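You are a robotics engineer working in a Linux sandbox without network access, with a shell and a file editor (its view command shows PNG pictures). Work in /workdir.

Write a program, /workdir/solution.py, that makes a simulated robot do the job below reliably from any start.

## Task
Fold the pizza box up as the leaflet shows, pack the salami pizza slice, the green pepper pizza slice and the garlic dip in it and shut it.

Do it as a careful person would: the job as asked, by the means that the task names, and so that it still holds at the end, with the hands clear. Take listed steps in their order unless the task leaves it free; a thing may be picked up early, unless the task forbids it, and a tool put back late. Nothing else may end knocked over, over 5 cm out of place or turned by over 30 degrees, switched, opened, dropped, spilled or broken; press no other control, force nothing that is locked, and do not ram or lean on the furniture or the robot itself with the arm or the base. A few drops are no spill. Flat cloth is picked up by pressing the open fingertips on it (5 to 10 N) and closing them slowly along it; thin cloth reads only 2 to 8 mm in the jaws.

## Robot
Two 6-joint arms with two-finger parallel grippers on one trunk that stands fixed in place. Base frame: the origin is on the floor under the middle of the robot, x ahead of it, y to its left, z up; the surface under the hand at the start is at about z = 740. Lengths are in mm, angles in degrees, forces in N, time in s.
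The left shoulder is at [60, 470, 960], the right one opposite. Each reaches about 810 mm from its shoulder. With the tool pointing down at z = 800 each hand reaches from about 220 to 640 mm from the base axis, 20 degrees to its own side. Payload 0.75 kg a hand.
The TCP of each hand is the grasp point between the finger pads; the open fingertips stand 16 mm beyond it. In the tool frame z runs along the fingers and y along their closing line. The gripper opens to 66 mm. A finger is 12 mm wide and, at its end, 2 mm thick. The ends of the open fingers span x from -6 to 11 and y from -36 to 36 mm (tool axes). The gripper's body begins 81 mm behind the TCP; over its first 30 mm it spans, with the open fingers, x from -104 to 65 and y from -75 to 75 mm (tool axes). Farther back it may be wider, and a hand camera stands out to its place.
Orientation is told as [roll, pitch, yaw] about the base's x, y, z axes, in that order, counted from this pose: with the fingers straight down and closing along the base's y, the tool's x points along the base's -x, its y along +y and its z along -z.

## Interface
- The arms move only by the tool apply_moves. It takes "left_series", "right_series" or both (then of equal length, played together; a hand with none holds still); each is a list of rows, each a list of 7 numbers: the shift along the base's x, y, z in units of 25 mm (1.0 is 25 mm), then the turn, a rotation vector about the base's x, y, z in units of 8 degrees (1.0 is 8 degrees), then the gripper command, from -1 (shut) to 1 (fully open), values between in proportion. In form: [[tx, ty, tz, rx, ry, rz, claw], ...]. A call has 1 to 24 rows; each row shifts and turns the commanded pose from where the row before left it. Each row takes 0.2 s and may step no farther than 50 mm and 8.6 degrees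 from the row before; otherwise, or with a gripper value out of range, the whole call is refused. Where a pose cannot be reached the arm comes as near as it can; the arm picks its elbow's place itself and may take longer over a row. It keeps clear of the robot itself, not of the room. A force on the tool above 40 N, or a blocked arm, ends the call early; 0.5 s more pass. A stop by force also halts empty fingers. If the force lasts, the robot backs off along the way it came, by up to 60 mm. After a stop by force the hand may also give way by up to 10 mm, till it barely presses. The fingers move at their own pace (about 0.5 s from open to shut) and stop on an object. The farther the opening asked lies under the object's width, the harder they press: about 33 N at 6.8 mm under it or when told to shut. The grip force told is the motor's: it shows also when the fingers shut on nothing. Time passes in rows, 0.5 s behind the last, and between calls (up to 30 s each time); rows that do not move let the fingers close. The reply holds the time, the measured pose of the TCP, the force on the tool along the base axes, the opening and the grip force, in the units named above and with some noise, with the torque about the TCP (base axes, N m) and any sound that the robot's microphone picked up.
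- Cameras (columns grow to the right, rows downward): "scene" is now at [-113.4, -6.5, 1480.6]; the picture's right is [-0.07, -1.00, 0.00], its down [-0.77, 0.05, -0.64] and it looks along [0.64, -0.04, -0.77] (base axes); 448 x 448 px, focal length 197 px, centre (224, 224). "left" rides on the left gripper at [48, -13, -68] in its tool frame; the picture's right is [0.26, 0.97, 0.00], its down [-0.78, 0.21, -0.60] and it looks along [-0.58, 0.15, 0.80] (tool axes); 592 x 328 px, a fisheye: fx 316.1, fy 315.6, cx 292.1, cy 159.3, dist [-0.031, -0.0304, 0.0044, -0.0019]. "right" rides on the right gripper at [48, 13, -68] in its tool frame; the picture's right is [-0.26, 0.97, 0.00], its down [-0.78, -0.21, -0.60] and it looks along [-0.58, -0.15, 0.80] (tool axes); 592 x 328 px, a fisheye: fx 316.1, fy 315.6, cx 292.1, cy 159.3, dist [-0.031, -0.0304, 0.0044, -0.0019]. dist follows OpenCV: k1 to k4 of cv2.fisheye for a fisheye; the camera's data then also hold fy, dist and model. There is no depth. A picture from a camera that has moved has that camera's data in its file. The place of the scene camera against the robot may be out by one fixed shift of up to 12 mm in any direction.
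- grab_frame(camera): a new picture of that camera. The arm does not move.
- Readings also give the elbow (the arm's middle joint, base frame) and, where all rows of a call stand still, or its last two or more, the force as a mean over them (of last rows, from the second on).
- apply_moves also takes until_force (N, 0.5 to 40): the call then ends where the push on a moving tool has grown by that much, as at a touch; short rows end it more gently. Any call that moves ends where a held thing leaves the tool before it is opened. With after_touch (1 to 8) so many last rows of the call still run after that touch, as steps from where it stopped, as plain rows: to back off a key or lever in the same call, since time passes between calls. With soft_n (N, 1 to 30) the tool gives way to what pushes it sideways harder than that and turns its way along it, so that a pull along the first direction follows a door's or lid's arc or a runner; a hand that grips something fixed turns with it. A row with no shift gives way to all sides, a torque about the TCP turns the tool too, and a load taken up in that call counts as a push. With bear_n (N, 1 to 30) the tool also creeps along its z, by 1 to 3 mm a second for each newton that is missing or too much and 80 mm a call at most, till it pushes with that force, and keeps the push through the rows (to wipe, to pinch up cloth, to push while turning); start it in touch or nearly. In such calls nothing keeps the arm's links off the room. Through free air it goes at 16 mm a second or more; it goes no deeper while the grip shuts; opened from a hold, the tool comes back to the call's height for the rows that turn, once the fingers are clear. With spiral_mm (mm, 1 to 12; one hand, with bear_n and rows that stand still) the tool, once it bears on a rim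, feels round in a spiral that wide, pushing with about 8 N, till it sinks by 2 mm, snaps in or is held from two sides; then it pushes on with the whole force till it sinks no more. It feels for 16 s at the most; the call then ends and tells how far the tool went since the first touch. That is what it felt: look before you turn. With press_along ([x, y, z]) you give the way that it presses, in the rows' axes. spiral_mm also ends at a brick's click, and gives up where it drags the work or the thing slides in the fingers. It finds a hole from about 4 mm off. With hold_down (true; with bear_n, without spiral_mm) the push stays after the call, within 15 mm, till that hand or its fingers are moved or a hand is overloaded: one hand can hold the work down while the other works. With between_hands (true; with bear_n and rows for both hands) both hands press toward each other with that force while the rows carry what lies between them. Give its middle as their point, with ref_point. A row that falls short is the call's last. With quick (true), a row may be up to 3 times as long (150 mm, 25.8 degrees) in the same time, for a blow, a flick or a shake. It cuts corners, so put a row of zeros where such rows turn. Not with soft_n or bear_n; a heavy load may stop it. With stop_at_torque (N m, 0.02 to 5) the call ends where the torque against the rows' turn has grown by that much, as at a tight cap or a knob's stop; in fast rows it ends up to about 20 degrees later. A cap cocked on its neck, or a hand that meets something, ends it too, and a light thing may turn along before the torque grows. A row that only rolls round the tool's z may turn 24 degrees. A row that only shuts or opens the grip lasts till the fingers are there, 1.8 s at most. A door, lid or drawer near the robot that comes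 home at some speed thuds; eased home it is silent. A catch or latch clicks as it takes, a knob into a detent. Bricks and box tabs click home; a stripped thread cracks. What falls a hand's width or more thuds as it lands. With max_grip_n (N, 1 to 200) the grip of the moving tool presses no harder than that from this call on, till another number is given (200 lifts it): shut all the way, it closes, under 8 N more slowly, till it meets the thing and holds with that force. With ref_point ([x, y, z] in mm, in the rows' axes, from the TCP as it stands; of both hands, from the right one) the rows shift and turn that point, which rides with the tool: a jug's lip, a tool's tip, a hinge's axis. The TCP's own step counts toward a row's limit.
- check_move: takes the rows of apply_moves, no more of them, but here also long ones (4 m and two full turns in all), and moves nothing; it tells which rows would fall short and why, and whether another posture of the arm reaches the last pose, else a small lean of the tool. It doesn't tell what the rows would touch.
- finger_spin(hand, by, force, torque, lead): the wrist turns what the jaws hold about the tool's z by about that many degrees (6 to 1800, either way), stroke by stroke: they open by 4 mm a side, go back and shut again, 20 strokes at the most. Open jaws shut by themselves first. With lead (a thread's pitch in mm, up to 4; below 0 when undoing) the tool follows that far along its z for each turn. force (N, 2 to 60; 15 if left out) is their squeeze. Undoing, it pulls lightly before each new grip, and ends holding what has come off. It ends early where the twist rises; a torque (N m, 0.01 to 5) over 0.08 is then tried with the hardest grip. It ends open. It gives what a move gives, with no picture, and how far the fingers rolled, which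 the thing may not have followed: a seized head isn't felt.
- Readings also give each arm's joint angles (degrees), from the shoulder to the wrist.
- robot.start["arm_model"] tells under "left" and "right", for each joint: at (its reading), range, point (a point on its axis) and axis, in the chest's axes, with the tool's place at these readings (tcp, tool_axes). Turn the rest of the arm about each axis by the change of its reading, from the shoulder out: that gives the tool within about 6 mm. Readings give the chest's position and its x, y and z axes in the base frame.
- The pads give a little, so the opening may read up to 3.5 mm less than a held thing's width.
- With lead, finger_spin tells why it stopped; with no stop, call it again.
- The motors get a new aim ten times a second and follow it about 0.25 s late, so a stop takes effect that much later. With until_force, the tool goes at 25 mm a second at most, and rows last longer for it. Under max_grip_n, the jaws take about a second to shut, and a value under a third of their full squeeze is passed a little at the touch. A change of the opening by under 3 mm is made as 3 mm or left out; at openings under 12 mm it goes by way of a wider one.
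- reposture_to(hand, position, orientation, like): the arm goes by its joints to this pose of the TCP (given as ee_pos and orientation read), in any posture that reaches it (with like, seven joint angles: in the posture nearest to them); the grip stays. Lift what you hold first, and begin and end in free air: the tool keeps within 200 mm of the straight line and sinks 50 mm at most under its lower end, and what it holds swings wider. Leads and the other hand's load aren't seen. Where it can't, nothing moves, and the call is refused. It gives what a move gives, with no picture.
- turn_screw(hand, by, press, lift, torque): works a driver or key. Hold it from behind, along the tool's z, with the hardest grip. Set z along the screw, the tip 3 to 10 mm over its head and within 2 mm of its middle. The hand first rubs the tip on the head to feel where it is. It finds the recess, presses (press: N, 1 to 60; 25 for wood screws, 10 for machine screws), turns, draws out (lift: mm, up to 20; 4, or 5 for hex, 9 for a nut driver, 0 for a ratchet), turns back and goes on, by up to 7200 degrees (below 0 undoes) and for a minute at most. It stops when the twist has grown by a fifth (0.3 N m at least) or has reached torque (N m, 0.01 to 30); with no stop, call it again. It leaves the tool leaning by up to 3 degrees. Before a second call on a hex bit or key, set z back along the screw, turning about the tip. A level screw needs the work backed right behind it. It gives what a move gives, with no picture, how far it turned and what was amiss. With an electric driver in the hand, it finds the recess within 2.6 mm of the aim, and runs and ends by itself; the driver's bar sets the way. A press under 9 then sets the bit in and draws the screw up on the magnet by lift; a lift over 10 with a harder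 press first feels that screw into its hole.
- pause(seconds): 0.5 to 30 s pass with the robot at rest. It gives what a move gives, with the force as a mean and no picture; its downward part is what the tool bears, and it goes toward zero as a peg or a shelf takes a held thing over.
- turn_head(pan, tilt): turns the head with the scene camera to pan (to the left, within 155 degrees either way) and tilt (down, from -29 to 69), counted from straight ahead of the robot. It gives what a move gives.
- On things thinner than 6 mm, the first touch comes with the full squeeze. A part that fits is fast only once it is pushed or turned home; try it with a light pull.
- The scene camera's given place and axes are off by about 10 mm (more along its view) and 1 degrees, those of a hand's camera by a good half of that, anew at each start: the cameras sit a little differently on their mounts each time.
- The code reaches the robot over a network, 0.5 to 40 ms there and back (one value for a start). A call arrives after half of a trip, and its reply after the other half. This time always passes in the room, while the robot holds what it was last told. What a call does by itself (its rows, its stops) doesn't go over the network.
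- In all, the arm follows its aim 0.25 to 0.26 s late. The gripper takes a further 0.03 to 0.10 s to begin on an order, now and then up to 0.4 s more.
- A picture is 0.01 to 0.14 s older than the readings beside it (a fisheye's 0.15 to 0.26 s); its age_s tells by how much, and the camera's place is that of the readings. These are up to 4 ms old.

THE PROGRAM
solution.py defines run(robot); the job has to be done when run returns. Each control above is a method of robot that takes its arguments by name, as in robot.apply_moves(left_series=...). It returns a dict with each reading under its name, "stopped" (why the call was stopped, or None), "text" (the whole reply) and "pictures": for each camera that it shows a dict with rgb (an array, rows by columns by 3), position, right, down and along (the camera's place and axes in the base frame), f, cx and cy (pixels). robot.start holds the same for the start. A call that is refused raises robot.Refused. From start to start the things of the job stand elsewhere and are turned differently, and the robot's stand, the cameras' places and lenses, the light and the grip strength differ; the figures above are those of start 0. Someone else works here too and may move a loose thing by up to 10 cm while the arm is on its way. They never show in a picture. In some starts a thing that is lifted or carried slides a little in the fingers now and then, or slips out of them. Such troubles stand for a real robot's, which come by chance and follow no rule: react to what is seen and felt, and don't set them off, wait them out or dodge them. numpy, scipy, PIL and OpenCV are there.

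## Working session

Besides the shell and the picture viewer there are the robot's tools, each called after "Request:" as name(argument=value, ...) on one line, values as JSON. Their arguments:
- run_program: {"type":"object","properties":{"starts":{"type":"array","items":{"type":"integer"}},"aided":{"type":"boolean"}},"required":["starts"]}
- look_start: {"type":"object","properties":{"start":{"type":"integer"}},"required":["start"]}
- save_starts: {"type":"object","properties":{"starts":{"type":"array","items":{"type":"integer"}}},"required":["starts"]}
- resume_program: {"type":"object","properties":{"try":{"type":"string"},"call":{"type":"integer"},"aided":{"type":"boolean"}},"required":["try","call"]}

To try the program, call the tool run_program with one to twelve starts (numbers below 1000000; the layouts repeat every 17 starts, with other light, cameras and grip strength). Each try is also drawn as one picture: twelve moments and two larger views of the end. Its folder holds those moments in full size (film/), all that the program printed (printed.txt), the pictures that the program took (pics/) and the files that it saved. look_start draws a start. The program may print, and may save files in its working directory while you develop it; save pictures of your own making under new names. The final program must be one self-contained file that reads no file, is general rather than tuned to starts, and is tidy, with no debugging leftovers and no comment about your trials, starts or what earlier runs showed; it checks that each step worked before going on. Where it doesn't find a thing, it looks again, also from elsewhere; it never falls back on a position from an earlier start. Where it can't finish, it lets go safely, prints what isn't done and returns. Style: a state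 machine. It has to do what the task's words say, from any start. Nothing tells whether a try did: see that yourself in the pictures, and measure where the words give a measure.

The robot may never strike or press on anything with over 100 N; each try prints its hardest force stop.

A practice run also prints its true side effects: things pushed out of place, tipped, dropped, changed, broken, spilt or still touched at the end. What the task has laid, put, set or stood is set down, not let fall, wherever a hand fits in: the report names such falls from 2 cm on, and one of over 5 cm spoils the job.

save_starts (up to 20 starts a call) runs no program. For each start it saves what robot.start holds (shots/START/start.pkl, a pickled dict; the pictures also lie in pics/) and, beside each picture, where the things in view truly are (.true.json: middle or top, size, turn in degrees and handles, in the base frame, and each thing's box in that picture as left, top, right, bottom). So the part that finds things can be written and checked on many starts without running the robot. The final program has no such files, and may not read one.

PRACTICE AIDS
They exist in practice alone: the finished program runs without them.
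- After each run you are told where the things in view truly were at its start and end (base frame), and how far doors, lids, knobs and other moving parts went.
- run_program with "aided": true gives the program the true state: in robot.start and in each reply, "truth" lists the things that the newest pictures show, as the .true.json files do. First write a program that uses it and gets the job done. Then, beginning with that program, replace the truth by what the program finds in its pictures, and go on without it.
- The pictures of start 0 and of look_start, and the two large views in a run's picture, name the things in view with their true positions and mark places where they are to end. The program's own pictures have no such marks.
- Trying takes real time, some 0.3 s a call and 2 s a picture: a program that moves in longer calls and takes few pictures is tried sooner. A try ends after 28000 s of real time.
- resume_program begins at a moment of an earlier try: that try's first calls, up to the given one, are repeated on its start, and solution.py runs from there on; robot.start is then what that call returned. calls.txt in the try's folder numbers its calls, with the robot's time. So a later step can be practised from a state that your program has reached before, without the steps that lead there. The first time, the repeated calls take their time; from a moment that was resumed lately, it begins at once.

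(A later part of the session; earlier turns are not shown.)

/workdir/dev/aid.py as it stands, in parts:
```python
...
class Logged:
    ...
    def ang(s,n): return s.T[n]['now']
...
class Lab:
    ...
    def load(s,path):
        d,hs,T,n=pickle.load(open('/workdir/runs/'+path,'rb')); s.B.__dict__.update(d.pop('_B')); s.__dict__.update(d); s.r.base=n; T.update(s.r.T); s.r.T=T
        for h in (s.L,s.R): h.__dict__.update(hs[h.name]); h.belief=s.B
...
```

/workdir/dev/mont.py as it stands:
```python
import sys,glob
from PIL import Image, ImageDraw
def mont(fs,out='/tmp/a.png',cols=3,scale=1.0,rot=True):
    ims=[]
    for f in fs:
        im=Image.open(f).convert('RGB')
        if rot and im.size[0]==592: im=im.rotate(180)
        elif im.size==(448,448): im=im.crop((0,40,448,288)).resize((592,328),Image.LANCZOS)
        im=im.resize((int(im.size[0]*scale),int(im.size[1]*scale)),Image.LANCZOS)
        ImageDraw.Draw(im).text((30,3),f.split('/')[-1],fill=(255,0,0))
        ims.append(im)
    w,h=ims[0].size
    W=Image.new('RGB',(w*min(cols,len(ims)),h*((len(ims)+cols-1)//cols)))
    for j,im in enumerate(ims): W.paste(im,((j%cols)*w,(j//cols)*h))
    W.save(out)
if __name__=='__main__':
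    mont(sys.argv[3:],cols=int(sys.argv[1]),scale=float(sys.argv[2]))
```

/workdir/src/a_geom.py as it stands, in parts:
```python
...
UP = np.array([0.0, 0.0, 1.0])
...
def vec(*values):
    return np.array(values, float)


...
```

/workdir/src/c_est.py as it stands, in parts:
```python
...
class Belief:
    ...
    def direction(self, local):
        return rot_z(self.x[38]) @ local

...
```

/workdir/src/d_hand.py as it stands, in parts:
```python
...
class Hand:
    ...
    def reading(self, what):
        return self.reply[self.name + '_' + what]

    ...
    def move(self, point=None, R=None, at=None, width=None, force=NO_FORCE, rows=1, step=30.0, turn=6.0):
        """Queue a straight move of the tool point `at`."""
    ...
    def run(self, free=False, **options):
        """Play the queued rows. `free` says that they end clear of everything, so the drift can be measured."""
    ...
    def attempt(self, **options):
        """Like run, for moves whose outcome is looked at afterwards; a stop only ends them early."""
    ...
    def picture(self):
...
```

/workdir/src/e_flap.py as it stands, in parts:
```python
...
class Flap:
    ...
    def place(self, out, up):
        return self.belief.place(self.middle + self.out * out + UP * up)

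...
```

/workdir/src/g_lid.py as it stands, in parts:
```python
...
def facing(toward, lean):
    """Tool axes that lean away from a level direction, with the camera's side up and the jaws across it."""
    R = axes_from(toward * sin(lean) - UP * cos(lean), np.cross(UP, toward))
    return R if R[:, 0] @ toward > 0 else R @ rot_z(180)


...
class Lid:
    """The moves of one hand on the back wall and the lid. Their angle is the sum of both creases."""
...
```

```bash
cd /workdir; cat src/e_flap.py src/f_tray.py
```

```text
# ---------------------------------------------------------------- folding a flap whose parent lies on the table

CARD_GRIP = 24
EDGE_GRIP = 16
MOST_TILT = 42
PIN_FORCE = 24


def fingertip(width, side):
    return vec(2.6, side * width / 2, 16)


class Flap:
    """The moves of one hand on one flap. Places are given outward from the crease and up from the table."""

    SHAPES = {'side+': ((86.5, 0), 49), 'side-': ((-86.5, 0), 49), 'top': ((0, -140.5), 55),
              'wing+': ((82, 240), 40), 'wing-': ((-82, 240), 40), 'flap': ((0, 313.6), 40)}

    def __init__(self, belief, hand, name, station=0.0):
        self.belief, self.hand, self.name = belief, hand, name
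        self.lever = 23
        self.out = vec(*PANELS[name][2], 0)
        self.axis = np.cross(self.out, UP)
        middle, self.length = self.SHAPES[name]
        self.middle = vec(*middle, 0) + station * abs(self.axis)
        toward = (shoulder(hand.name) - self.place(0, 0)) * vec(1, 1, 0)
        camera = self.axis * (1 if belief.direction(self.axis) @ toward > 0 else -1)
        self.upright = np.column_stack([camera, np.cross(camera, UP), -UP])
        self.outer = float(np.sign(self.upright[:, 1] @ self.out))

    def angle(self):
        return self.belief.angle(self.name)

    def place(self, out, up):
        return self.belief.place(self.middle + self.out * out + UP * up)

    def along(self, angle, distance, off=0.0):
        """A point of the flap at this angle; `off` is counted toward its outer face."""
        return self.place(distance * cos(angle) + off * sin(angle), HALF_CARD + distance * sin(angle) - off * cos(angle))

    def tilted(self, inward):
        return self.belief.direction(rot(self.axis * inward) @ self.upright)

    def push(self, down, inward=0.0):
        return -down * UP - inward * self.belief.direction(self.out)

    def edge(self, angle):
        return vec(self.length * cos(angle) + HALF_CARD * sin(angle),
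                   HALF_CARD + self.length * sin(angle) - HALF_CARD * cos(angle))

    def hover(self):
        return self.place(15, 80), self.tilted(0)

    def crack(self):
        """The outer finger bears on the flat flap's edge and rolls it up round the inner fingertip."""
        hand, length, width = self.hand, self.length, 65
        outer, inside = fingertip(width, self.outer), width - length
        hand.move(self.place(length + 6, 7), self.tilted(-6), at=outer, width=width).settle()
        hand.move(self.place(length + 5, 0), force=self.push(2), rows=2)
        hand.move(self.place(length, 0), force=self.push(3, 11), rows=4).run()
        self.note('edge')
        slid = (hand.point() - hand.goal()) @ self.belief.direction(self.out)
        self.middle = self.middle + slid * self.out
        hand.move(self.place(length, 0), self.tilted(-4), force=self.push(10, 8))
        hand.move(R=self.tilted(-2.6), force=self.push(22, 7), rows=2).run()
        self.note('pinch')
        for angle in (4, 8, 13, 19, 26, 33, 40, 46, 52, 58, 64, 70):
            span = self.edge(angle) + vec(inside, -3)
            tilt = math.degrees(math.atan2(span[1], span[0]))
            if tilt < MOST_TILT + 2:
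                hand.move(self.place(-inside, 3), self.tilted(tilt), at=fingertip(norm(span), -self.outer), width=norm(span) - 3.5,
                          force=self.push(22, 6))
                if angle in (8, 19):
                    hand.attempt(max_grip_n=EDGE_GRIP)
                    self.note('t%.0f' % tilt)
        hand.attempt(max_grip_n=EDGE_GRIP)
        self.note('top')
        self.middle = self.middle - slid * self.out
        self.let_go(MOST_TILT)

    def let_go(self, tilt):
        hand, width = self.hand, self.hand.opening()
        pin = hand.point(fingertip(width, -self.outer))
        for k in (1, 2, 3, 4):
            wide = width + (66 - width) * k / 4
            hand.move(pin + max(0, k - 2) * 3 * UP, self.tilted(tilt * (1 - k / 4)), at=fingertip(wide, -self.outer),
                      width=wide, force=self.push(max(0, 15 - 5 * k)), turn=8)
        hand.move(hand.goal() + 55 * UP).attempt()

    def pinch_raised(self):
        """The inner fingertip pins the card, then the outer finger closes on the flap's raised edge."""
        hand, (out, up) = self.hand, self.edge(self.angle())
        inside, clear = min(62 - out + 0.1 * up, self.length + 3), min(59 - max(out, 0), self.length + 3)
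        pin, width = fingertip(66, -self.outer), inside + out - 0.1 * up
        hand.move(self.place(-clear, up + 10), self.tilted(-1), at=pin, width=66).settle()
        hand.move(self.place(-clear, 9)).move(self.place(-inside, 8)).settle()
        hand.move(self.place(-inside, 2), force=self.push(3), rows=2).move(force=self.push(3))
        hand.move(self.place(-inside, 3), force=self.push(PIN_FORCE - 2), rows=2)
        hand.move(self.place(-inside, 3), at=fingertip(width, -self.outer), width=width - (5 if up < 35 else 2),
                  force=self.push(PIN_FORCE, 4), rows=3)
        hand.run(max_grip_n=EDGE_GRIP)
        return inside

    def path(self, inside, start, end):
        """Angles of the flap, with the tilt and the opening that bring it there while the inner tip stays put."""
        first, steps = max(0.0, self.edge(start)[1] - 3), []
        for angle in np.arange(start + 1, end + 1):
            height = min(first, max(self.length - self.lever, first - 0.45 * (angle - start)))
            span = self.edge(angle) + vec(inside, -3)
            tilt = math.degrees(math.atan2(span[1], span[0]) - math.asin(min(1, height / norm(span))))
            tilt = float(np.clip(tilt, 0, MOST_TILT))
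            width = span @ vec(cos(tilt), sin(tilt)) - 0.1 * height
            if angle > 90 + tilt or (steps and steps[-1][0] > 90 + steps[-1][1]):
                span = self.edge(angle) - height * vec(cos(angle), sin(angle)) + vec(inside, -3)
                tilt, width = math.degrees(math.atan2(span[1], span[0])), norm(span)
                if tilt > MOST_TILT or (self.edge(angle) + vec(inside, -3)) @ vec(cos(tilt), sin(tilt)) < 1:
                    break
            steps.append((angle, tilt, width))
            if tilt >= MOST_TILT and angle - tilt < 40:
                break
        return steps

    def sweep(self, end, hold=0.0):
        """Pin the card with the inner fingertip and bend the flap with the outer finger, toward this angle."""
        hand, start = self.hand, self.angle()
        inside = self.pinch_raised()
        self.note('pinch')
        pin = self.place(-inside, 3)
        steps, last = self.path(inside, start, end), (start, 0, hand.opening())
        grip = EDGE_GRIP if start < 50 else CARD_GRIP
        for step in steps:
            angle, tilt, width = step
            if step is steps[-1] or abs(tilt - last[1]) > 5 or last[2] - width > 3.5 or angle - last[0] > 9:
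                wedged = float(np.clip((55 - angle + tilt) / 13, 0, 1))
                hand.move(pin, self.tilted(tilt), at=fingertip(width - 1, -self.outer),
                          width=max(0, width - 4 - 12 * wedged) if width > 16 else 0,
                          force=self.push(PIN_FORCE, 3 + 3 * wedged))
                last = step
                if tilt >= MOST_TILT and len(hand.queue) >= 3 and step is not steps[-1]:
                    if not hand.attempt(max_grip_n=grip) or hand.opening() > width + 3:
                        break
                    grip = CARD_GRIP
        if hand.queue:
            hand.attempt(max_grip_n=grip)
        self.note('top%.0f/%.0f/%.0f' % last)
        if hold and last[0] > 120 and hand.opening() < last[2] + 5:
            if not hand.force.any():
                hand.move(force=self.push(12), rows=2).attempt()
            for _ in range(math.ceil(hold / 30)):
                hand.reply = hand.robot.pause(seconds=hold / math.ceil(hold / 30))
            self.note('held')
        self.let_go(last[1])
        return last[0]

    def press_over(self, end, hold):
        """While the other hand holds the card, the outer fingertip bends the standing flap over to this angle."""
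        hand, start, lever = self.hand, self.angle(), self.length - 9
        tip = fingertip(66, self.outer)

        def lean_on(angle, force):
            hand.move(self.along(angle, lever, HALF_CARD), force=self.push(2 - force * cos(angle), force * sin(angle)))

        clear = self.edge(start)[0] + 9
        hand.move(self.place(clear, self.length + 15), self.tilted(-4), at=tip, width=66).settle()
        hand.move(self.place(clear, lever * sin(start))).settle()
        for angle in np.linspace(start, end, int((end - start) / 7) + 2):
            force = min(6.0, (angle - start) / 9) + (min(8.0, (angle - 130) / 2) if angle > 130 else 0)
            lean_on(angle, force)
        hand.attempt()
        self.note('over')
        for _ in range(4):
            point = self.belief.local(hand.point()) - self.middle
            short = end + 2 - math.degrees(math.atan2(point[2] - HALF_CARD, point @ self.out)) % 360
            if short < 2 or force > 24:
                break
            force += min(5.0, short / 4 + 1)
            lean_on(end, force)
            hand.move(force=hand.force).attempt()
            self.note('more')
        hand.reply = hand.robot.pause(seconds=hold)
        self.note('held')
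        for angle in np.linspace(end, 85, 5)[1:]:
            hand.move(self.along(angle, lever, HALF_CARD))
        hand.move(self.place(15, lever)).move(self.place(15, self.length + 25)).attempt()




# ---------------------------------------------------------------- ears and the front wall

def axes_from(fingers, closing):
    """Tool axes with the fingers pointing one way and closing along another."""
    closing = unit(closing - (closing @ fingers) * fingers)
    return np.column_stack([np.cross(closing, fingers), closing, fingers])


def either_way(hand, poses):
    """The poses, or the same with the hand turned round, whichever suits the arm better."""
    return max(poses, [(p, R @ rot_z(180)) for p, R in poses], key=hand.ease)


def pin(belief, hand, spot, force, least=20):
    """Press the card to the table with a shut hand that leans toward its own shoulder."""
    point = belief.place(vec(*spot, 3))
    back = unit((shoulder(hand.name) - point) * vec(1, 1, 0))
    for lean in range(least, 46, 5):
        R = axes_from(-UP * cos(lean) - back * sin(lean), np.cross(back, UP))
        if hand.ease([(point, R), (point + 75 * UP, R)]) > 10:
            break
    hand.travel(point + 8 * UP, R, width=0).settle(3)
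    hand.move(point - UP, force=-3 * UP, rows=2).move(point, force=-force * UP, rows=2).run()


def ear_poses(belief, name, angles):
    side, end = (1 if '+' in name else -1), (1 if 'back' in name else -1)
    poses = []
    for angle in angles:
        R, origin = belief.panel(name, **{name: angle})
        poses.append((origin + R @ vec(side * 118, end * 123, 0), axes_from(-side * R[:, 0], R[:, 2])))
    return poses


def fold_ear(belief, hand, name, angle, hold):
    start = belief.angle(name)
    there, back = np.linspace(start, angle, int(abs(angle - start) / 8) + 2), np.linspace(angle, 0.58 * angle, 8)[1:]
    poses = either_way(hand, ear_poses(belief, name, np.r_[there, back]))
    point, R = poses[0]
    hand.travel(point - 32 * R[:, 2], R, width=30).settle().move(point).settle()
    hand.move(width=0, rows=4).attempt(max_grip_n=CARD_GRIP)
    hand.note('ear')
    for point, R in poses[1:len(there)]:
        hand.move(point, R, turn=8.2)
    hand.attempt()
    hand.reply = hand.robot.pause(seconds=hold)
    hand.note('turned')
    for point, R in poses[len(there):]:
        hand.move(point, R, turn=8.2)
    hand.move(width=22, rows=2).move(point - 32 * R[:, 2]).attempt()


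def take_wall(belief, hand, motion):
    """Grip a side wall by its faces where the arm can best follow a motion of the box; returns the hand's poses.

    `motion` gives, for the wall on either side, the rotations and origins that the box is to go through.
    """
    options = []
    for name, s in (('side+', 1), ('side-', -1)):
        turn, origin = belief.panel(name)
        for v in (0, -40, 40):
            spot = belief.local(origin + turn @ vec(s * 115, v, 0))
            for lean in (0, -20, 20):
                held = rot_z(-belief.x[38]) @ axes_from(turn @ vec(-s * cos(lean), sin(lean), 0), turn[:, 2])
                options.append(either_way(hand, [(place + R @ spot, R @ held) for R, place in motion(s)]))
    poses = max(options, key=lambda option: min(25, hand.ease(option)))
    point, R = poses[0]
    hand.travel(point - 40 * R[:, 2], R, width=40, height=90).settle().move(point).settle()
    hand.move(width=0, rows=4).attempt(max_grip_n=CARD_GRIP)
    return poses


def leave_wall(hand):
    hand.move(width=40, rows=3).move(hand.goal() - 50 * hand.aim[1][:, 2]).attempt()


def carry(belief, hand, stops):
    """Slide the box by a side wall through these poses."""
    stops = [belief.x[36:39].copy()] + stops
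    way = stops[:1] + [a + (b - a) * t for a, b in zip(stops, stops[1:])
                       for t in np.linspace(0, 1, int(max(norm((b - a)[:2]) / 22, abs(b - a)[2] / 5.5)) + 2)[1:]]
    for point, R in take_wall(belief, hand, lambda s: [(rot_z(yaw), vec(x, y, belief.x[39])) for x, y, yaw in way])[1:]:
        hand.move(point, R, turn=8)
    hand.move(rows=2).attempt()
    leave_wall(hand)
    belief.x[36:39] = stops[-1]
    belief.loosen(6, 3)


def tip_up(belief, hand):
    """Lift one side of the blank off the table; returns the pose that lays it down again."""
    def rolled(s):
        turns = [rot_z(belief.x[38]) @ rot_y(-s * angle) for angle in (0, 10)]
        return [(R, belief.place(vec(-s * 105, 0, 0)) + R @ vec(s * 105, 0, 0)) for R in turns]
    down, up = take_wall(belief, hand, rolled)
    hand.move(*up, rows=3).run()
    return down


class Front:
    """The moves of one hand on the front wall, its top strip and the inner wall."""

    LEAN = 33
    KEYS = [((-205, 2), LEAN), ((-205, 75), LEAN), ((-130, 40), LEAN), ((-110, 70), 28), ((-60, 53), 28), ((-75, 20), -8),
            ((-88, 70), 0)]

    def __init__(self, belief, hand):
        self.belief, self.hand = belief, hand
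        self.inward = belief.direction(vec(0, 1, 0))
        options = [belief.direction(axes_from(vec(sin(lean), 0, -cos(lean)), vec(0, way, 0)))
                   for lean in (0, -8, 8, -16, 16, -24, 24) for way in (1, -1)]
        self.upright = max(options, key=lambda R: min(8, self.ease(R)))
        self.inner = np.sign(self.upright[:, 1] @ self.inward)

    def ease(self, upright):
        return self.hand.ease([(self.belief.place(vec(0, *spot)), rot(self.belief.direction(vec(outward, 0, 0))) @ upright)
                               for spot, outward in self.KEYS])

    def lean(self, outward):
        return rot(self.belief.direction(vec(outward, 0, 0))) @ self.upright

    def touch(self, front, top, inner, lever, off=HALF_CARD):
        turn, origin = self.belief.panel('inner', front=front, top=top, inner=inner)
        return origin + turn @ vec(0, -147.5 - lever, -off)

    def push(self, inward, down):
        return inward * self.inward - down * UP

    def angles(self):
        return vec(*[self.belief.angle(name) for name in ('front', 'top', 'inner')])

    def bear(self, front, top, inner, lever, force, rows=1):
        """Put the outer finger under the plate at these angles; while the plate is flatter than the pad, its end rests on it."""
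        slope = front + top + inner
        gap = (45.5 - lever) * math.tan(math.radians(max(0, 90 - self.LEAN - slope)))
        self.hand.move(self.touch(front, top, inner, lever, HALF_CARD + gap), rows=rows,
                       force=self.push(force * sin(slope), -force * cos(slope)))

    def hold_down(self, helper):
        """The other hand reaches between the ears and presses the front wall to the table."""
        point = self.belief.place(vec(0, -110, 3))
        fingers = -self.inward * sin(35) - UP * cos(35)
        R = axes_from(fingers, np.cross(UP, self.inward))
        R = R if R[2, 0] > 0 else R @ rot_z(180)
        helper.travel(point + 12 * UP - 4 * self.inward, R, width=0, height=90).settle(3)
        helper.move(point - UP, force=-3 * UP, rows=2).move(point, force=self.push(-4, 24), rows=2).run()

    def scoop(self, helper):
        """While the other hand tips the blank, the outer finger slips under the end of the inner wall."""
        hand = self.hand
        hand.travel(self.belief.place(vec(0, -208, 9)), self.lean(self.LEAN), at=fingertip(30, -self.inner), width=30).settle(3)
        down = tip_up(self.belief, helper)
        hand.move(self.belief.place(vec(0, -204, 3))).settle().move(self.belief.place(vec(0, -186, 3)), rows=3)
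        hand.move(self.belief.place(vec(0, -185, 7))).run()
        hand.note('under')
        helper.move(*down, rows=3)
        leave_wall(helper)

    def bend_top(self):
        """The outer finger bends the plate up on the crease of the top strip, which has to give before the next one."""
        for top in (12, 18, 25, 33, 42, 52, 62):
            self.bear(0, top, min(12, top / 2), np.interp(top, (10, 60), (37, 26)), 7, rows=2)
        self.hand.run()
        self.hand.note('bent')
        for top in (45, 30, 18):
            self.bear(0, top, 0, 35, 0)
        self.hand.run()

    def raise_wall(self):
        for front, top in ((2, 30), (8, 42), (16, 50), (27, 52), (38, 52), (50, 52), (62, 52), (74, 52), (84, 52)):
            self.bear(front, top, 8, 33, 4, rows=2 if front < 20 else 1)
            if front in (16, 50, 84):
                self.hand.run()
                self.hand.note('raise%d' % front)
        for front, top in ((68, 42), (52, 32), (36, 22)):
            self.bear(front, top, 0, 33, 0)
        self.hand.move(self.hand.goal() - 10 * self.inward).move(self.hand.goal() - 40 * self.hand.aim[1][:, 2]).run()

    def straddle(self, top, inner, lean, down, squeeze=3):
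        """The inner fingertip bears on the inner wall while the outer finger backs the front wall."""
        tip = self.touch(90, top, inner, 33)
        _, v, z = self.belief.local(tip)
        width = (v + 93) / cos(lean) if lean > 0 else (v + 93) * cos(lean) + (z - 50) * sin(lean)
        self.hand.move(tip, self.lean(lean), at=fingertip(width, self.inner), width=max(0, width - squeeze),
                       force=self.push(2, down), rows=2)

    def roll(self):
        """The inner finger rolls the inner wall over the ears and down; the outer one backs the front wall."""
        hand, start = self.hand, self.angles()
        hand.travel(self.touch(*start, 32) - 22 * self.inward, self.lean(28), at=fingertip(48, self.inner), width=44, height=110).settle()
        for front, top, inner, lean in ((45, 28, 2, 28), (58, 36, 4, 28), (70, 44, 6, 26), (80, 52, 8, 22), (85, 62, 10, 18), (87, 74, 11, 14), (88, 86, 12, 10)):
            push, slope = 2 + top / 14, front + top + inner
            hand.move(self.touch(front, top, inner + start[2], 30), self.lean(lean), force=self.push(push * sin(slope), -push * cos(slope)), rows=2)
        hand.attempt(max_grip_n=200)
        hand.note('up')
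        for inner, lean, down in ((20, 5, 11), (32, 0, 11), (43, -5, 9), (53, -8, 7)):
            self.straddle(97, inner, lean, down, 0)
        hand.attempt()
        hand.note('down')
        hand.robot.ck()
        for top, inner, lean, down in ((92, 68, -6, 2), (84, 82, -2, 0), (78, 94, 2, 0), (76, 104, 6, 0), (90, 90, 0, 5)):
            self.straddle(top, inner, lean, down, 9)
            hand.attempt()
            hand.note('in%d' % inner)
        hand.move(at=TIP, width=30, rows=2).move(hand.goal() + 60 * UP).attempt()
```

```bash
cd /workdir; cat src/g_lid.py dev/aid.py; cat dev/mk.sh; cat dev/off.py; ls dev; for f in 39 40 41 42 43; do echo "--- e$f"; cat dev/e$f.py; done
```

```text
# ---------------------------------------------------------------- the lid

def facing(toward, lean):
    """Tool axes that lean away from a level direction, with the camera's side up and the jaws across it."""
    R = axes_from(toward * sin(lean) - UP * cos(lean), np.cross(UP, toward))
    return R if R[:, 0] @ toward > 0 else R @ rot_z(180)


def press_front(belief, hand, force, lean=30):
    """Both fingertips press on top of the rolled front wall."""
    point, R = belief.place(vec(0, -86, 53)), facing(belief.direction(vec(0, 1, 0)), lean)
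    hand.travel(point + 10 * UP, R, at=vec(-2.3, 0, 16), width=24, height=100).settle(3)
    hand.move(point, force=-3 * UP, rows=2).move(force=-force * UP, rows=2).attempt()


class Lid:
    """The moves of one hand on the back wall and the lid. Their angle is the sum of both creases."""

    NOSE = vec(7.6, 0, 16)

    def __init__(self, belief, hand):
        self.belief, self.hand = belief, hand
        self.forward = belief.direction(vec(0, -1, 0))

    def angle(self):
        return self.belief.angle('back') + self.belief.angle('lid')

    def spot(self, angle, along, off=HALF_CARD):
        turn, origin = self.belief.panel('lid', back=min(angle, 90), lid=max(0, angle - 90))
        return origin + turn @ vec(0, 140.5 + along, -off)

    def lift(self):
        """Take a wing by its faces and lift the lid off the table with it."""
        hand, options = self.hand, []
        for name, s in (('wing+', 1), ('wing-', -1)):
            poses = []
            for angle in (0, 10, 20, 30, 40, 50, 60, 70, 55, 40, 25):
                turn, origin = self.belief.panel(name, back=angle * 0.85, lid=angle * 0.15, **{name: 90})
                lag = 15 + angle / 4
                poses.append((origin + turn @ vec(s * 111, 232, 0), axes_from(turn @ vec(-s * cos(lag), -sin(lag), 0), turn[:, 2])))
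            options.append(either_way(hand, poses))
        poses = max(options, key=hand.ease)
        point, R = poses[0]
        hand.travel(point - 36 * R[:, 2], R, width=36).settle().move(point).settle()
        hand.move(width=0, rows=4).attempt(max_grip_n=CARD_GRIP)
        for point, R in poses[1:]:
            hand.move(point, R)
        hand.attempt()
        leave_wall(hand)

    def contact(self, angle):
        """The pose of the shut fingers that bear on the lid from behind; while it is low, its end rests on their flank."""
        lean = np.interp(angle, (15, 40, 100, 180), (28, 40, 40, 22))
        depth, slope = np.interp(angle, (10, 25, 60, 100, 180), (28, 36, 36, 53, 13)), max(angle, 101 - lean)
        return self.spot(angle, 173) - depth * (UP * sin(slope) - self.forward * cos(slope)), facing(self.forward, lean)

    def lean_on(self, angle, force=2.0, rows=1):
        self.hand.move(*self.contact(angle), at=self.NOSE, rows=rows, force=force * (self.forward * sin(angle) + UP * cos(angle)))

    def get_under(self):
        point, R = self.contact(self.angle())
        self.hand.travel(point - 40 * self.forward, R, at=self.NOSE, width=0, height=self.spot(self.angle(), 173)[2] - TABLE + 60).settle(4)
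        self.hand.move(point, rows=2)

    def push(self, start, end):
        for angle in np.linspace(start, end, int(abs(end - start) / 6) + 2)[1:]:
            self.lean_on(angle)
        return self.hand
import pickle
np.set_printoptions(precision=1,suppress=True,linewidth=220)
NAMES={'right side':'side+','left side':'side-','right front ear':'front ear+','left front ear':'front ear-','right back ear':'back ear+','left back ear':'back ear-','front wall':'front','wall top':'top','inner wall':'inner','back wall':'back','lid':'lid','right lid wing':'wing+','left lid wing':'wing-','lid flap':'flap'}
def ab(k): return ''.join(w[0] for w in k.split()[:-1])+(k.split()[-1][0] if ' ' in k else k[:2])+(k[-1] if k[-1] in '+-' else '')
class Logged:
    def __init__(s, robot):
        s._r = robot; s.start = robot.start; s.Refused = robot.Refused; s.log = [('start', {}, robot.start)]; s.T={}; s.now={}; s._up(robot.start)
    def _up(s,r):
        t=r.get('truth'); t=(t['things'] if isinstance(t,dict) else t) or []
        s.now={NAMES.get(x['name'].replace('pizza box ',''),x['name']):x for x in t}; s.T.update(s.now)
    def __getattr__(s, name):
        f = getattr(s._r, name)
        def g(**kw):
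            r = f(**kw)
            if r.get('sound') or 'click' in r['text'] or 'thud' in r['text']: print('SOUND',r.get('sound') or r['text'][-150:])
            s.log.append((name, kw, r)); s._up(r); return r
        return g
    def note(s, *a): s.log.append(('note', a, {}))
    def ang(s,n): return s.T[n]['now']
    def state(s):
        b=s.now.get('pizza box')
        return ('%.0f,%.0f,%.0f y%.0f t%.0f '%(*b['centre'],b['yaw'],b.get('tilt',0)) if b else '')+' '.join('%s=%.0f'%(ab(k),s.now[k]['now']) for k in CREASES if k in s.now and abs(s.now[k]['now'])>1.5)
    def save(s):
        with open('log.pkl', 'wb') as f: pickle.dump(s.log, f)
class Lab:
    def __init__(s, robot):
        s.r=robot; s.B=Belief(); s.L=Hand(robot,s.B,'left'); s.R=Hand(robot,s.B,'right')
        if 'pizza box' in robot.T: s.sync(12,3)
    def sync(s,mm=6,deg=1.5,pose=True):
        b=s.r.T['pizza box']
        if pose: s.B.assume(36,b['centre'][0],mm); s.B.assume(37,b['centre'][1],mm); s.B.assume(38,b['yaw'],deg)
        for k in CREASES:
            if k in s.r.T: s.B.expect(k,s.r.T[k]['now'],0.3 if k in s.r.now else 3)
    def W(s,u,v,z): x=s.B.x; return vec(x[36],x[37],x[39])+rot_z(x[38])@vec(u,v,z)
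    def D(s,u,v,z): return rot_z(s.B.x[38])@vec(u,v,z)
    def local(s,p): return (p-s.W(0,0,0))@rot_z(s.B.x[38])
    def O(s,yaw,tilt=(0,0,0)): return rot_z(s.B.x[38])@rot(tilt)@rot_z(yaw)@DOWNWARD
    def look(s,H,loose=0,quiet=True):
        v=H.picture(); s.sync(pose=False); s.B.loosen(loose,loose/4); s.r.note('belief',H.name,H.joints(),s.B.x.copy(),s.B.cov.copy(),dict(s.B.mounts)); f=s.B.observe(v,H.name,H.joints())
        if f.share>0.5 and f.count>15: s.B.accept(f)
        else: quiet=False
        H.aim=H.pose()
        if not quiet: print('look',H.name,f.count,'%.2f %.1f'%(f.share,f.surprise),s.B.x[36:40])
        return v
    def rep(s,H,tag):
        Rb=rot_z(s.B.x[38]); print(tag,s.local(H.point()).round(),'e',((H.point()-H.goal())@Rb).round(),'F',(np.array(H.reading('wrist_force'))@Rb).round(),'o%.0f/%.0f'%(H.opening(),H.reading('finger_force')),s.r.state())
    def ckpt(s,name):
        n=s.r.base+len([x for x in s.r.log if x[0] not in('note','start')])
        d={k:v for k,v in s.__dict__.items() if k not in ('r','L','R','B')}; d['_B']=s.B.__dict__
        hs={h.name:{k:v for k,v in h.__dict__.items() if k not in('robot','belief','reply')} for h in (s.L,s.R)}
        pickle.dump((d,hs,s.r.T,n),open('ck_%s.pkl'%name,'wb')); print('CK',name,n)
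    def load(s,path):
        d,hs,T,n=pickle.load(open('/workdir/runs/'+path,'rb')); s.B.__dict__.update(d.pop('_B')); s.__dict__.update(d); s.r.base=n; T.update(s.r.T); s.r.T=T
        for h in (s.L,s.R): h.__dict__.update(hs[h.name]); h.belief=s.B
def run(robot):
    L = Logged(robot); L.base=0
    try: main(Lab(L))
    except Trouble as e: print('TROUBLE',e,L.state())
    except Exception:
        import traceback; print(''.join(traceback.format_exc().splitlines(True)[-7:]))
    finally: L.save()
VERBOSE=True
def _note(f,tag):
    A=f.hand; B=f.belief; w=A.opening(); r=A.robot
    loc=lambda s:B.local(A.point(fingertip(w,s)))-f.middle
    i,o=loc(-f.outer),loc(f.outer); th=r.ang(f.name)+(r.ang('inner')*1000 if f.name=='top' and r.ang('inner')>1 else 0); F=np.array(A.reading('wrist_force'))
    if VERBOSE: print('%s i%.0f,%.0f o%.0f,%.0f F%.0f,%.0f w%.0f/%.0f a%s'%(tag,i@f.out,i[2],o@f.out,o[2],F[2],F@B.direction(f.out),w,A.reading('finger_force'),'%.0f'%r.ang(f.name)+('/%.0f'%r.ang('inner') if f.name=='top' else '')),end=' | ')
Flap.note=_note
def see(X,H,quiet=True):
    v=H.picture(); b=X.r.T['pizza box']; B=X.B
    d=vec(*b['centre'][:2],b['yaw'])-B.x[36:39]; d[2]=wrap(d[2]); old=getattr(X,'off',None)
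    if old is None: X.sync(8,2)
    else:
        d+=old; d[2]=wrap(d[2]); B.x[36:39]+=d; B.loosen(1.5,0.7)
    X.sync(pose=False); X.r.note('belief',H.name,H.joints(),B.x.copy(),B.cov.copy(),dict(B.mounts)); f=B.observe(v,H.name,H.joints())
    if f.share>0.5 and f.count>15: B.accept(f)
    else: quiet=False
    X.off=B.x[36:39]-vec(*b['centre'][:2],b['yaw']); X.off[2]=wrap(X.off[2]); H.aim=H.pose()
    if not quiet: print('look',H.name,f.count,'%.2f %.1f'%(f.share,f.surprise),X.off,B.x[39].round(1))
def over(X,f):
    H=f.hand
    H.travel(*f.hover(),width=66).run(True); see(X,H)
def drag(X,H,at,to):
    B=X.B; R=rot_z(20)@DOWNWARD; p=B.place(vec(*at,0)); d=vec(to[0]-B.x[36],to[1]-B.x[37],0)
    H.travel(p+10*UP,R,width=0).settle(); H.move(p+3*UP,force=-10*UP,rows=3).move(p+3*UP+d,force=-10*UP+4*unit(d),step=15).move(p+d+3*UP,force=-10*UP).move(p+d+70*UP).run(True)
def survey(X,H,spots):
    for u,v,yaw in spots:
        H.travel(X.B.place(vec(u,v,130)),X.O(yaw),width=66).run(True); see(X,H,False)
def fold(X,f,goal=85,home=None,most=8,end=170,hold=0):
    for k in range(most):
        over(X,f); a=f.angle()
        if k: print('RES',X.r.state())
        if a>goal: break
        if home is not None and abs(X.B.x[36]-home[0])>30: drag(X,f.hand,(0,0),home); over(X,f)
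        if a<4: f.crack()
        else: f.sweep(end,hold)
def _hnote(H,tag):
    B=H.belief; F=np.array(H.reading('wrist_force'))@rot_z(B.x[38])
    if VERBOSE: print(tag,'p%.0f,%.0f,%.0f'%tuple(B.local(H.point())),'F%.0f,%.0f,%.0f'%tuple(F),'w%.0f/%.0f'%(H.opening(),H.reading('finger_force')),H.robot.state())
Hand.note=_hnote

def peek(X,H,u,v,z=120,yaw=None,quiet=True):
    p=X.B.place(vec(u,v,z)); back=unit((shoulder(H.name)-p)*vec(1,1,0))
    for lean in range(0,46,5):
        R=axes_from(-UP*cos(lean)-back*sin(lean),np.cross(back,UP))
        if yaw is not None: R=R@rot_z(yaw)
        if H.ease([(p,R)])>8: break
    H.travel(p,R,width=66).run(True); see(X,H,quiet)
def park(X,H):
    H.travel(vec(330,330*SIDE[H.name],900),rot_z(-20*SIDE[H.name])@DOWNWARD,height=110).run(True)
#!/bin/bash
cd /workdir; cat src/a_geom.py src/b_box.py src/c_est.py src/d_hand.py src/e_flap.py src/f_tray.py src/g_lid.py dev/aid.py "$@" > solution.py; python3 -m py_compile solution.py
import sys,pickle
src=''.join(open('/workdir/'+f).read() for f in ['src/a_geom.py','src/b_box.py','src/c_est.py','src/d_hand.py','src/e_flap.py','src/f_tray.py','src/g_lid.py','dev/aid.py'])
exec(src)
def offline(path):
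    d,hs,T,n=pickle.load(open('/workdir/runs/'+path,'rb')); B=Belief(); B.__dict__.update(d.pop('_B'))
    out=[]
    for name in ('left','right'):
        h=Hand.__new__(Hand); h.__dict__.update(hs[name]); h.belief=B; out.append(h)
    return B,*out
aid.py
an1.py
an10.py
an11.py
an12.py
an13.py
an14.py
an15.py
an16.py
an2.py
an3.py
an4.py
an5.py
an6.py
an7.py
an8.py
an9.py
angs.py
base0.py
cal.pkl
chain.py
dump.py
e1.py
e10.py
e11.py
e12.py
e13.py
e14.py
e15.py
e16.py
e17.py
e18.py
e19.py
e2.py
e20.py
e21.py
e22.py
e23.py
e24.py
e25.py
e26.py
e27.py
e28.py
e29.py
e3.py
e30.py
e31.py
e32.py
e33.py
e34.py
e35.py
e36.py
e37.py
e38.py
e39.py
e4.py
e40.py
e41.py
e42.py
e43.py
e5.py
e6.py
e7.py
e8.py
e9.py
f_tray_041.py
f_tray_043.py
flatfit.py
fold.py
kin.py
lib1.py
logger.py
mk.sh
mont.py
off.py
old_front.py
reach.py
sweep.py
t1.py
top.py
--- e39
def main(X):
    X.load('047_start15/ck_o.pkl'); A=X.R; B=X.B; L=X.L
    F=Front(B,L); p=B.place(vec(0,-86,53))
    R=F.lean(10)
    R=max((R@rot_z(90),R@rot_z(-90)),key=lambda R:L.ease([(p,R)]))
    L.travel(p+10*UP,R,width=30,height=110).settle(); L.note('above')
    for f in (5,12,18,24,30):
        L.move(p,force=-f*UP,rows=2).move(force=L.force).attempt(); L.note('f%d'%f)
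    L.move(p+60*UP,rows=3).run(); L.picture(); L.note('off'); X.ckpt('q')
    for w in (0,):
        L.move(p+60*UP,F.lean(0),width=40).run(); L.picture()
--- e40
def main(X):
    global VERBOSE
    X.load('048_start15/ck_q.pkl'); A=X.R; B=X.B; L=X.L
    L.move(L.goal()+40*UP+vec(0,90,0)).run(True)
    A.move(A.goal()+80*UP).run(True)
    carry(B,A,[vec(430,-70,180+B.x[38]-wrap(B.x[38]))])
    peek(X,A,0,230); peek(X,L,0,-120); pin(B,L,(0,20),22); L.note('pin'); X.ckpt('r')
    for name in ('wing+','wing-'):
        f=Flap(B,A,name,0)
        fold(X,f,goal=55,most=5,end=140); over(X,f); print('RES',X.r.state())
        X.ckpt('s'+name)
        f.press_over(150,25); over(X,f); print('RES',X.r.state())
    X.ckpt('t')
    f=Flap(B,A,'flap',0); fold(X,f,goal=15,most=2,end=100); over(X,f); print('RES',X.r.state()); X.ckpt('u')
--- e41
def main(X):
    X.load('049_start15/ck_r.pkl'); A=X.R; B=X.B; L=X.L
    for name in ('wing+','wing-'):
        f=Flap(B,A,name,0)
        fold(X,f,goal=50,most=4,end=140)
        if f.angle()<40: over(X,f)
        if f.angle()<40: continue
        f.press_over(145,6); over(X,f); print('RES',X.r.state())
    X.ckpt('t')
    f=Flap(B,A,'flap',0); fold(X,f,goal=15,most=3,end=100); X.ckpt('u')
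    fold(X,f,goal=50,most=3,end=140); X.ckpt('v')
    f.press_over(150,20); over(X,f); print('RES',X.r.state()); X.ckpt('w')
--- e42
def main(X):
    X.load('052_start15/ck_e.pkl'); A=X.R; B=X.B; L=X.L
    D=Lid(B,A); D.lift(); peek(X,A,0,330,170); print(X.r.state())
    a=D.angle(); D.get_under(); D.push(a,90).run(); A.note('up'); X.ckpt('x')
    for a,b in ((90,120),(120,132),(132,145),(145,158)):
        D.push(a,b).run(); A.note('a%d'%b)
    L.move(L.goal()+10*UP).move(L.goal()+B.direction(vec(0,-70,30))).run(True); L.picture(); X.ckpt('y')
    for a,b in ((158,166),(166,172),(172,180)):
        D.push(a,b).run(); L.picture(); A.note('a%d'%b)
    D.lean_on(180,15,3); A.attempt(); L.picture(); A.note('press')
    A.move(A.goal()+30*UP,rows=4).run(); L.picture(); A.note('off')
    A.move(A.goal()+100*UP,rows=8).run(); L.picture(); A.note('off'); X.ckpt('z')
--- e43
def main(X):
    X.load('053_start15/ck_y.pkl'); A=X.R; B=X.B; L=X.L
    see(X,L,False); D=Lid(B,A); inward=-D.forward
    def flap(angle,bend,d):
        t,o=B.panel('flap',back=90,lid=angle-90,flap=bend); return o+t@vec(0,313.6+d,-1.5)
    R=facing(inward,30); nose=vec(7.6,0,16)
    L.move(flap(160,94,26)-25*inward,R,at=nose,width=10).settle()
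    L.move(flap(160,112,26),force=2*inward,rows=3).run(); L.note('in')
    for a,d in ((163,24),(166,20),(169,14),(172,8)):
        D.lean_on(a); A.run(); L.move(flap(a,112,d),force=2*inward).run(); L.note('a%d'%a)
    L.move(L.goal()-50*inward+30*UP).run(True)
    for a in (175,178,180):
        D.lean_on(a,3); A.run(); L.picture(); A.note('a%d'%a)
    D.lean_on(180,15,3); A.attempt(); L.picture(); A.note('press')
    A.move(A.goal()+30*UP,rows=4).run(); L.picture(); A.note('off')
    A.move(A.goal()+100*UP,rows=8).run(); L.picture(); A.note('off'); X.ckpt('z')
```

```bash
cd /workdir; ls runs/054_start15 runs/054_start15/pics runs/054_start15/film; tail -40 runs/054_start15/printed.txt; cat shots/15/pics/000_scene.true.json | head -c 5000
```

```text
runs/054_start15:
calls.txt
ck_z.pkl
film
film.png
log.pkl
pics
printed.txt
solution.py

runs/054_start15/film:
00_935s.png
01_935s.png
02_935s.png
03_984s.png
04_984s.png
05_984s.png
06_984s.png
07_984s.png
08_984s.png
09_992s.png
10_992s.png
11_992s.png

runs/054_start15/pics:
616_left.json
616_left.png
618_left.json
618_left.png
635_left.json
635_left.png
638_left.json
638_left.png
642_left.json
642_left.png
645_left.json
645_left.png
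648_left.json
648_left.png
651_left.json
651_left.png
look left 58 1.00 0.6 [2.4 2.4 0.5] 739.6
in p2,-69,86 F6,-7,0 w10/0 422,-59,741 y173 t0 fr=89 to=88 in=91 ba=91 li=68 fl=117 si+=90 fe+=90 wi+=88 si-=89 wi-=100
a163 p1,-70,79 F-1,-1,2 w10/0 423,-64,741 y173 t0 fr=89 to=88 in=91 ba=91 li=74 fl=117 si+=90 fe+=90 wi+=88 si-=89 wi-=100
a166 p3,-71,75 F-1,0,2 w10/0 422,-69,741 y173 t0 fr=89 to=88 in=91 ba=91 li=77 fl=104 si+=90 fe+=90 wi+=88 si-=89 wi-=100
a169 p4,-71,73 F-1,1,1 w10/0 422,-71,742 y173 t0 fr=89 to=88 in=91 ba=91 li=80 fl=96 si+=90 fe+=90 wi+=88 si-=89 wi-=100
a172 p5,-72,70 F-2,0,2 w10/0 422,-70,741 y173 t0 fr=89 to=88 in=91 ba=91 li=83 fl=95 si+=90 fe+=90 wi+=88 si-=89 wi-=100
a175 p0,-64,64 F4,7,2 w0/18 422,-70,741 y173 t0 fr=89 to=88 in=91 ba=91 li=86 fl=94 si+=90 fe+=90 wi+=88 si-=89 wi-=100
a178 p0,-65,55 F4,8,2 w0/18 422,-69,741 y173 t0 fr=89 to=88 in=91 ba=91 li=90 fl=94 si+=90 fe+=90 wi+=88 si-=89 wi-=100
a180 p0,-67,50 F5,8,2 w0/18 422,-69,741 y173 t0 fr=89 to=88 in=91 ba=91 li=91 fl=94 si+=90 fe+=90 wi+=88 si-=90 wi-=100
press p0,-66,49 F-3,-1,16 w0/18 422,-69,741 y173 t0 fr=89 to=88 in=91 ba=91 li=92 fl=94 si+=90 fe+=90 wi+=88 si-=90 wi-=100
off p0,-68,81 F-1,-1,-3 w0/18 421,-70,742 y173 t0 fr=89 to=88 in=91 ba=87 li=87 fl=92 si+=90 fe+=90 wi+=88 si-=90 wi-=100
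off p0,-69,180 F-1,-0,-3 w0/17 421,-70,742 y173 t0 fr=89 to=88 in=91 li=87 fl=92 si+=90 fe+=90 wi+=88 si-=90 wi-=100
CK z 581
{"time_s": 0.0, "things": [{"name": "pizza box", "centre": [409.0, -217.0, 741.0], "size": [173.0, 183.0, 3.0], "yaw": -8.0, "tilt": 0, "foot_top_z": [740.0, 743.0], "box": [238, 240, 282, 274]}, {"name": "salami pizza slice", "centre": [542.0, 241.0, 761.0], "size": [115.0, 56.0, 18.0], "yaw": -90.0, "tilt": 0, "foot_top_z": [752.0, 770.0], "box": [146, 231, 171, 242]}, {"name": "pizza box inside", "top": [409.0, -216.0, 743.0], "size": [146.0, 146.0], "yaw": -8.0}, {"name": "green pepper pizza slice", "centre": [455.0, 239.0, 761.0], "size": [115.0, 56.0, 18.0], "yaw": 90.0, "tilt": 0, "foot_top_z": [752.0, 770.0], "box": [142, 246, 169, 258]}, {"name": "garlic dip", "centre": [360.0, 240.0, 764.0], "size": [51.0, 51.0, 24.0], "yaw": -90.0, "tilt": 0, "foot_top_z": [752.0, 776.0], "box": [145, 263, 158, 276]}, {"name": "pizza serving board", "centre": [450.0, 240.0, 746.0], "size": [170.0, 280.0, 12.0], "yaw": -90.0, "tilt": 0, "foot_top_z": [740.0, 752.0], "box": [130, 230, 178, 285]}, {"name": "pizza box left back ear", "centre": [316.0, -86.0, 741.0], "handles": [[329.0, -67.0, 741.0]], "moves": "turns", "axis": [0.99, -0.15, 0.0], "pivot": [311.0, -113.0, 741.0], "now": 0.0, "shut_open": [90.0, 0.0], "box": [225, 271, 239, 282]}, {"name": "pizza box lid flap", "centre": [458.0, 113.0, 741.0], "handles": [[460.0, 126.0, 741.0]], "moves": "turns", "axis": [0.99, -0.15, 0.0], "pivot": [455.0, 93.0, 741.0], "now": 0.0, "shut_open": [90.0, 0.0], "box": [177, 239, 192, 266]}, {"name": "pizza box left lid wing", "centre": [343.0, 26.0, 741.0], "handles": [[331.0, 39.0, 741.0]], "moves": "turns", "axis": [0.15, 0.99, 0.0], "pivot": [361.0, 20.0, 741.0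], "now": 0.0, "shut_open": [90.0, 0.0], "box": [187, 267, 225, 278]}, {"name": "pizza box left side", "centre": [299.0, -201.0, 741.0], "moves": "turns", "axis": [0.15, 0.99, 0.0], "pivot": [323.0, -204.0, 741.0], "now": 0.0, "shut_open": [90.0, 0.0], "box": [238, 271, 283, 285]}, {"name": "pizza box back wall", "centre": [426.0, -102.0, 741.0], "moves": "turns", "axis": [0.99, -0.15, 0.0], "pivot": [422.0, -127.0, 741.0], "now": -0.0, "shut_open": [90.0, 0.0], "box": [226, 239, 239, 271]}, {"name": "pizza box lid", "centre": [442.0, 8.0, 741.0], "moves": "turns", "axis": [0.99, -0.15, 0.0], "pivot": [430.0, -78.0, 741.0], "now": 0.0, "shut_open": [90.0, 0.0], "box": [186, 238, 228, 270]}, {"name": "pizza box right lid wing", "centre": [543.0, -4.0, 741.0], "handles": [[558.0, 5.0, 741.0]], "moves": "turns", "axis": [-0.15, -0.99, 0.0], "pivot": [523.0, -4.0, 741.0], "now": 0.0, "shut_open": [90.0, 0.0], "box": [194, 232, 227, 240]}, {"name": "pizza box left front ear", "centre": [282.0, -317.0, 741.0], "handles": [[288.0, -341.0, 741.0]], "moves": "turns", "axis": [-0.99, 0.15, 0.0], "pivot": [285.0, -288.0, 741.0], "now": -0.0, "shut_open": [90.0, 0.0], "box": [282, 274, 298, 285]}, {"name": "pizza box right back ear", "centre": [536.0, -119.0, 741.0], "handles": [[535.0, -98.0, 741.0]], "moves": "turns", "axis": [0.99, -0.15, 0.0], "pivot": [532.0, -146.0, 741.0], "now": 0.0, "shut_open": [90.0, 0.0], "box": [228, 232, 239, 239]}, {"name": "pizza box front wall", "centre": [392.0, -332.0, 741.0], "moves": "turns", "axis": [-0.99, 0.15, 0.0], "pivot": [395.0, -308.0, 741.0], "now": -0.0, "shut_open": [90.0, 0.0], "box": [277, 241, 295, 275]}]}
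```

View /workdir/start0/pics/000_scene.png

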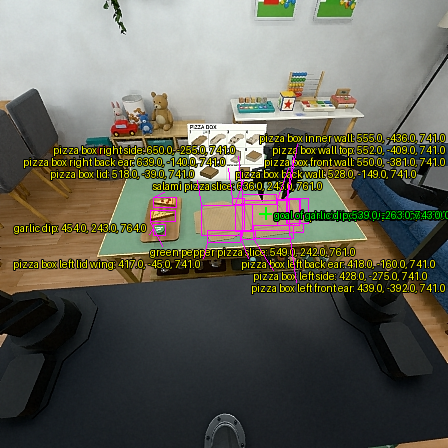

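```bash
cd /workdir; ls pics | head; ls /tmp/*.png | head -30; python3 dev/mont.py 2 1 runs/054_start15/pics/635_left.png runs/054_start15/pics/645_left.png runs/054_start15/pics/648_left.png runs/054_start15/pics/651_left.png
```

```text
/tmp/a.png
/tmp/b.png
/tmp/r0.png
/tmp/sc0.png
/tmp/sc1.png
```

View /tmp/a.png

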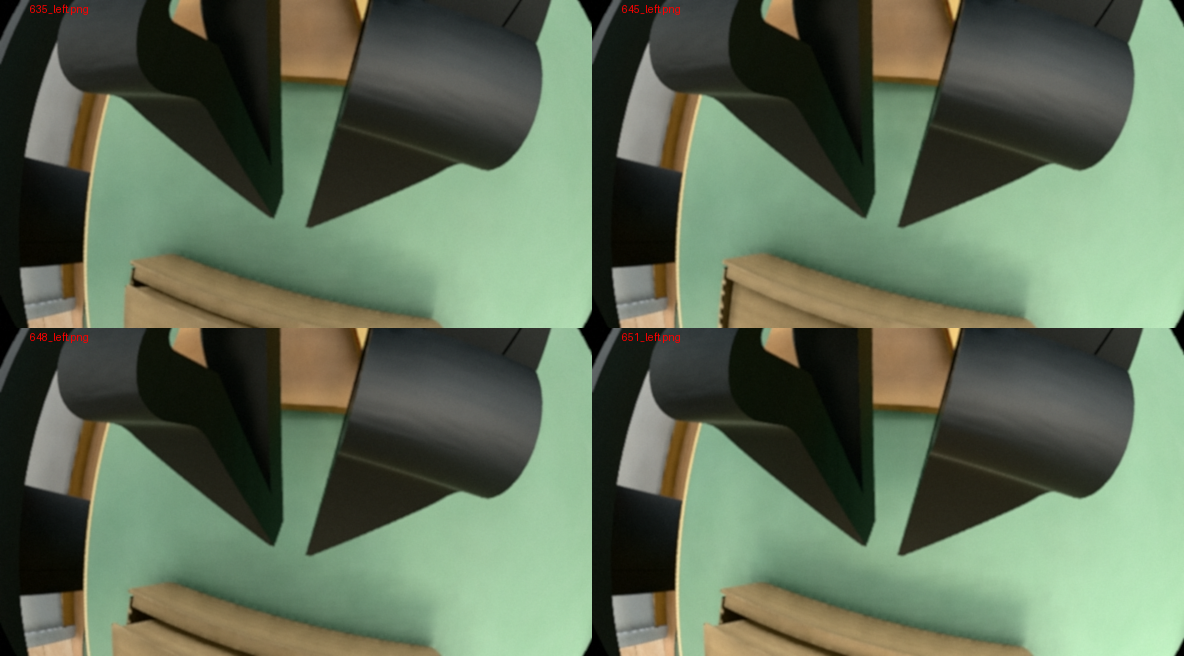

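```bash
cd /workdir; cat > dev/e44.py <<'E'
def main(X):
    X.load('054_start15/ck_z.pkl'); A=X.R; B=X.B; L=X.L
    D=Lid(B,A)
    def st(tag):
        A.picture(); L.picture(); print(tag,' '.join('%s=%.1f'%(k,X.r.ang(k)) for k in ('back','lid','flap','wing+','wing-')),'F',np.round(A.reading('wrist_force')))
    st('start'); A.reply=X.r.pause(seconds=30); st('30s')
    B.x[36:39]+=B.direction(vec(0,0,0))
    p=B.place(vec(0,-60,52)); R=facing(D.forward,20)
    for force,hold in ((6,30),(30,3),(12,60)):
        A.move(p+30*UP,R,at=D.NOSE).move(p,force=-3*UP,rows=3).move(force=-force*UP,rows=2).attempt(); st('press%d'%force)
        for k in range(math.ceil(hold/30)): A.reply=X.r.pause(seconds=min(30,hold))
        A.move(p+50*UP,rows=12).run(); st('off')
    A.reply=X.r.pause(seconds=30); st('30s')
E
dev/mk.sh dev/e44.py && echo ok
```

```text
ok
```

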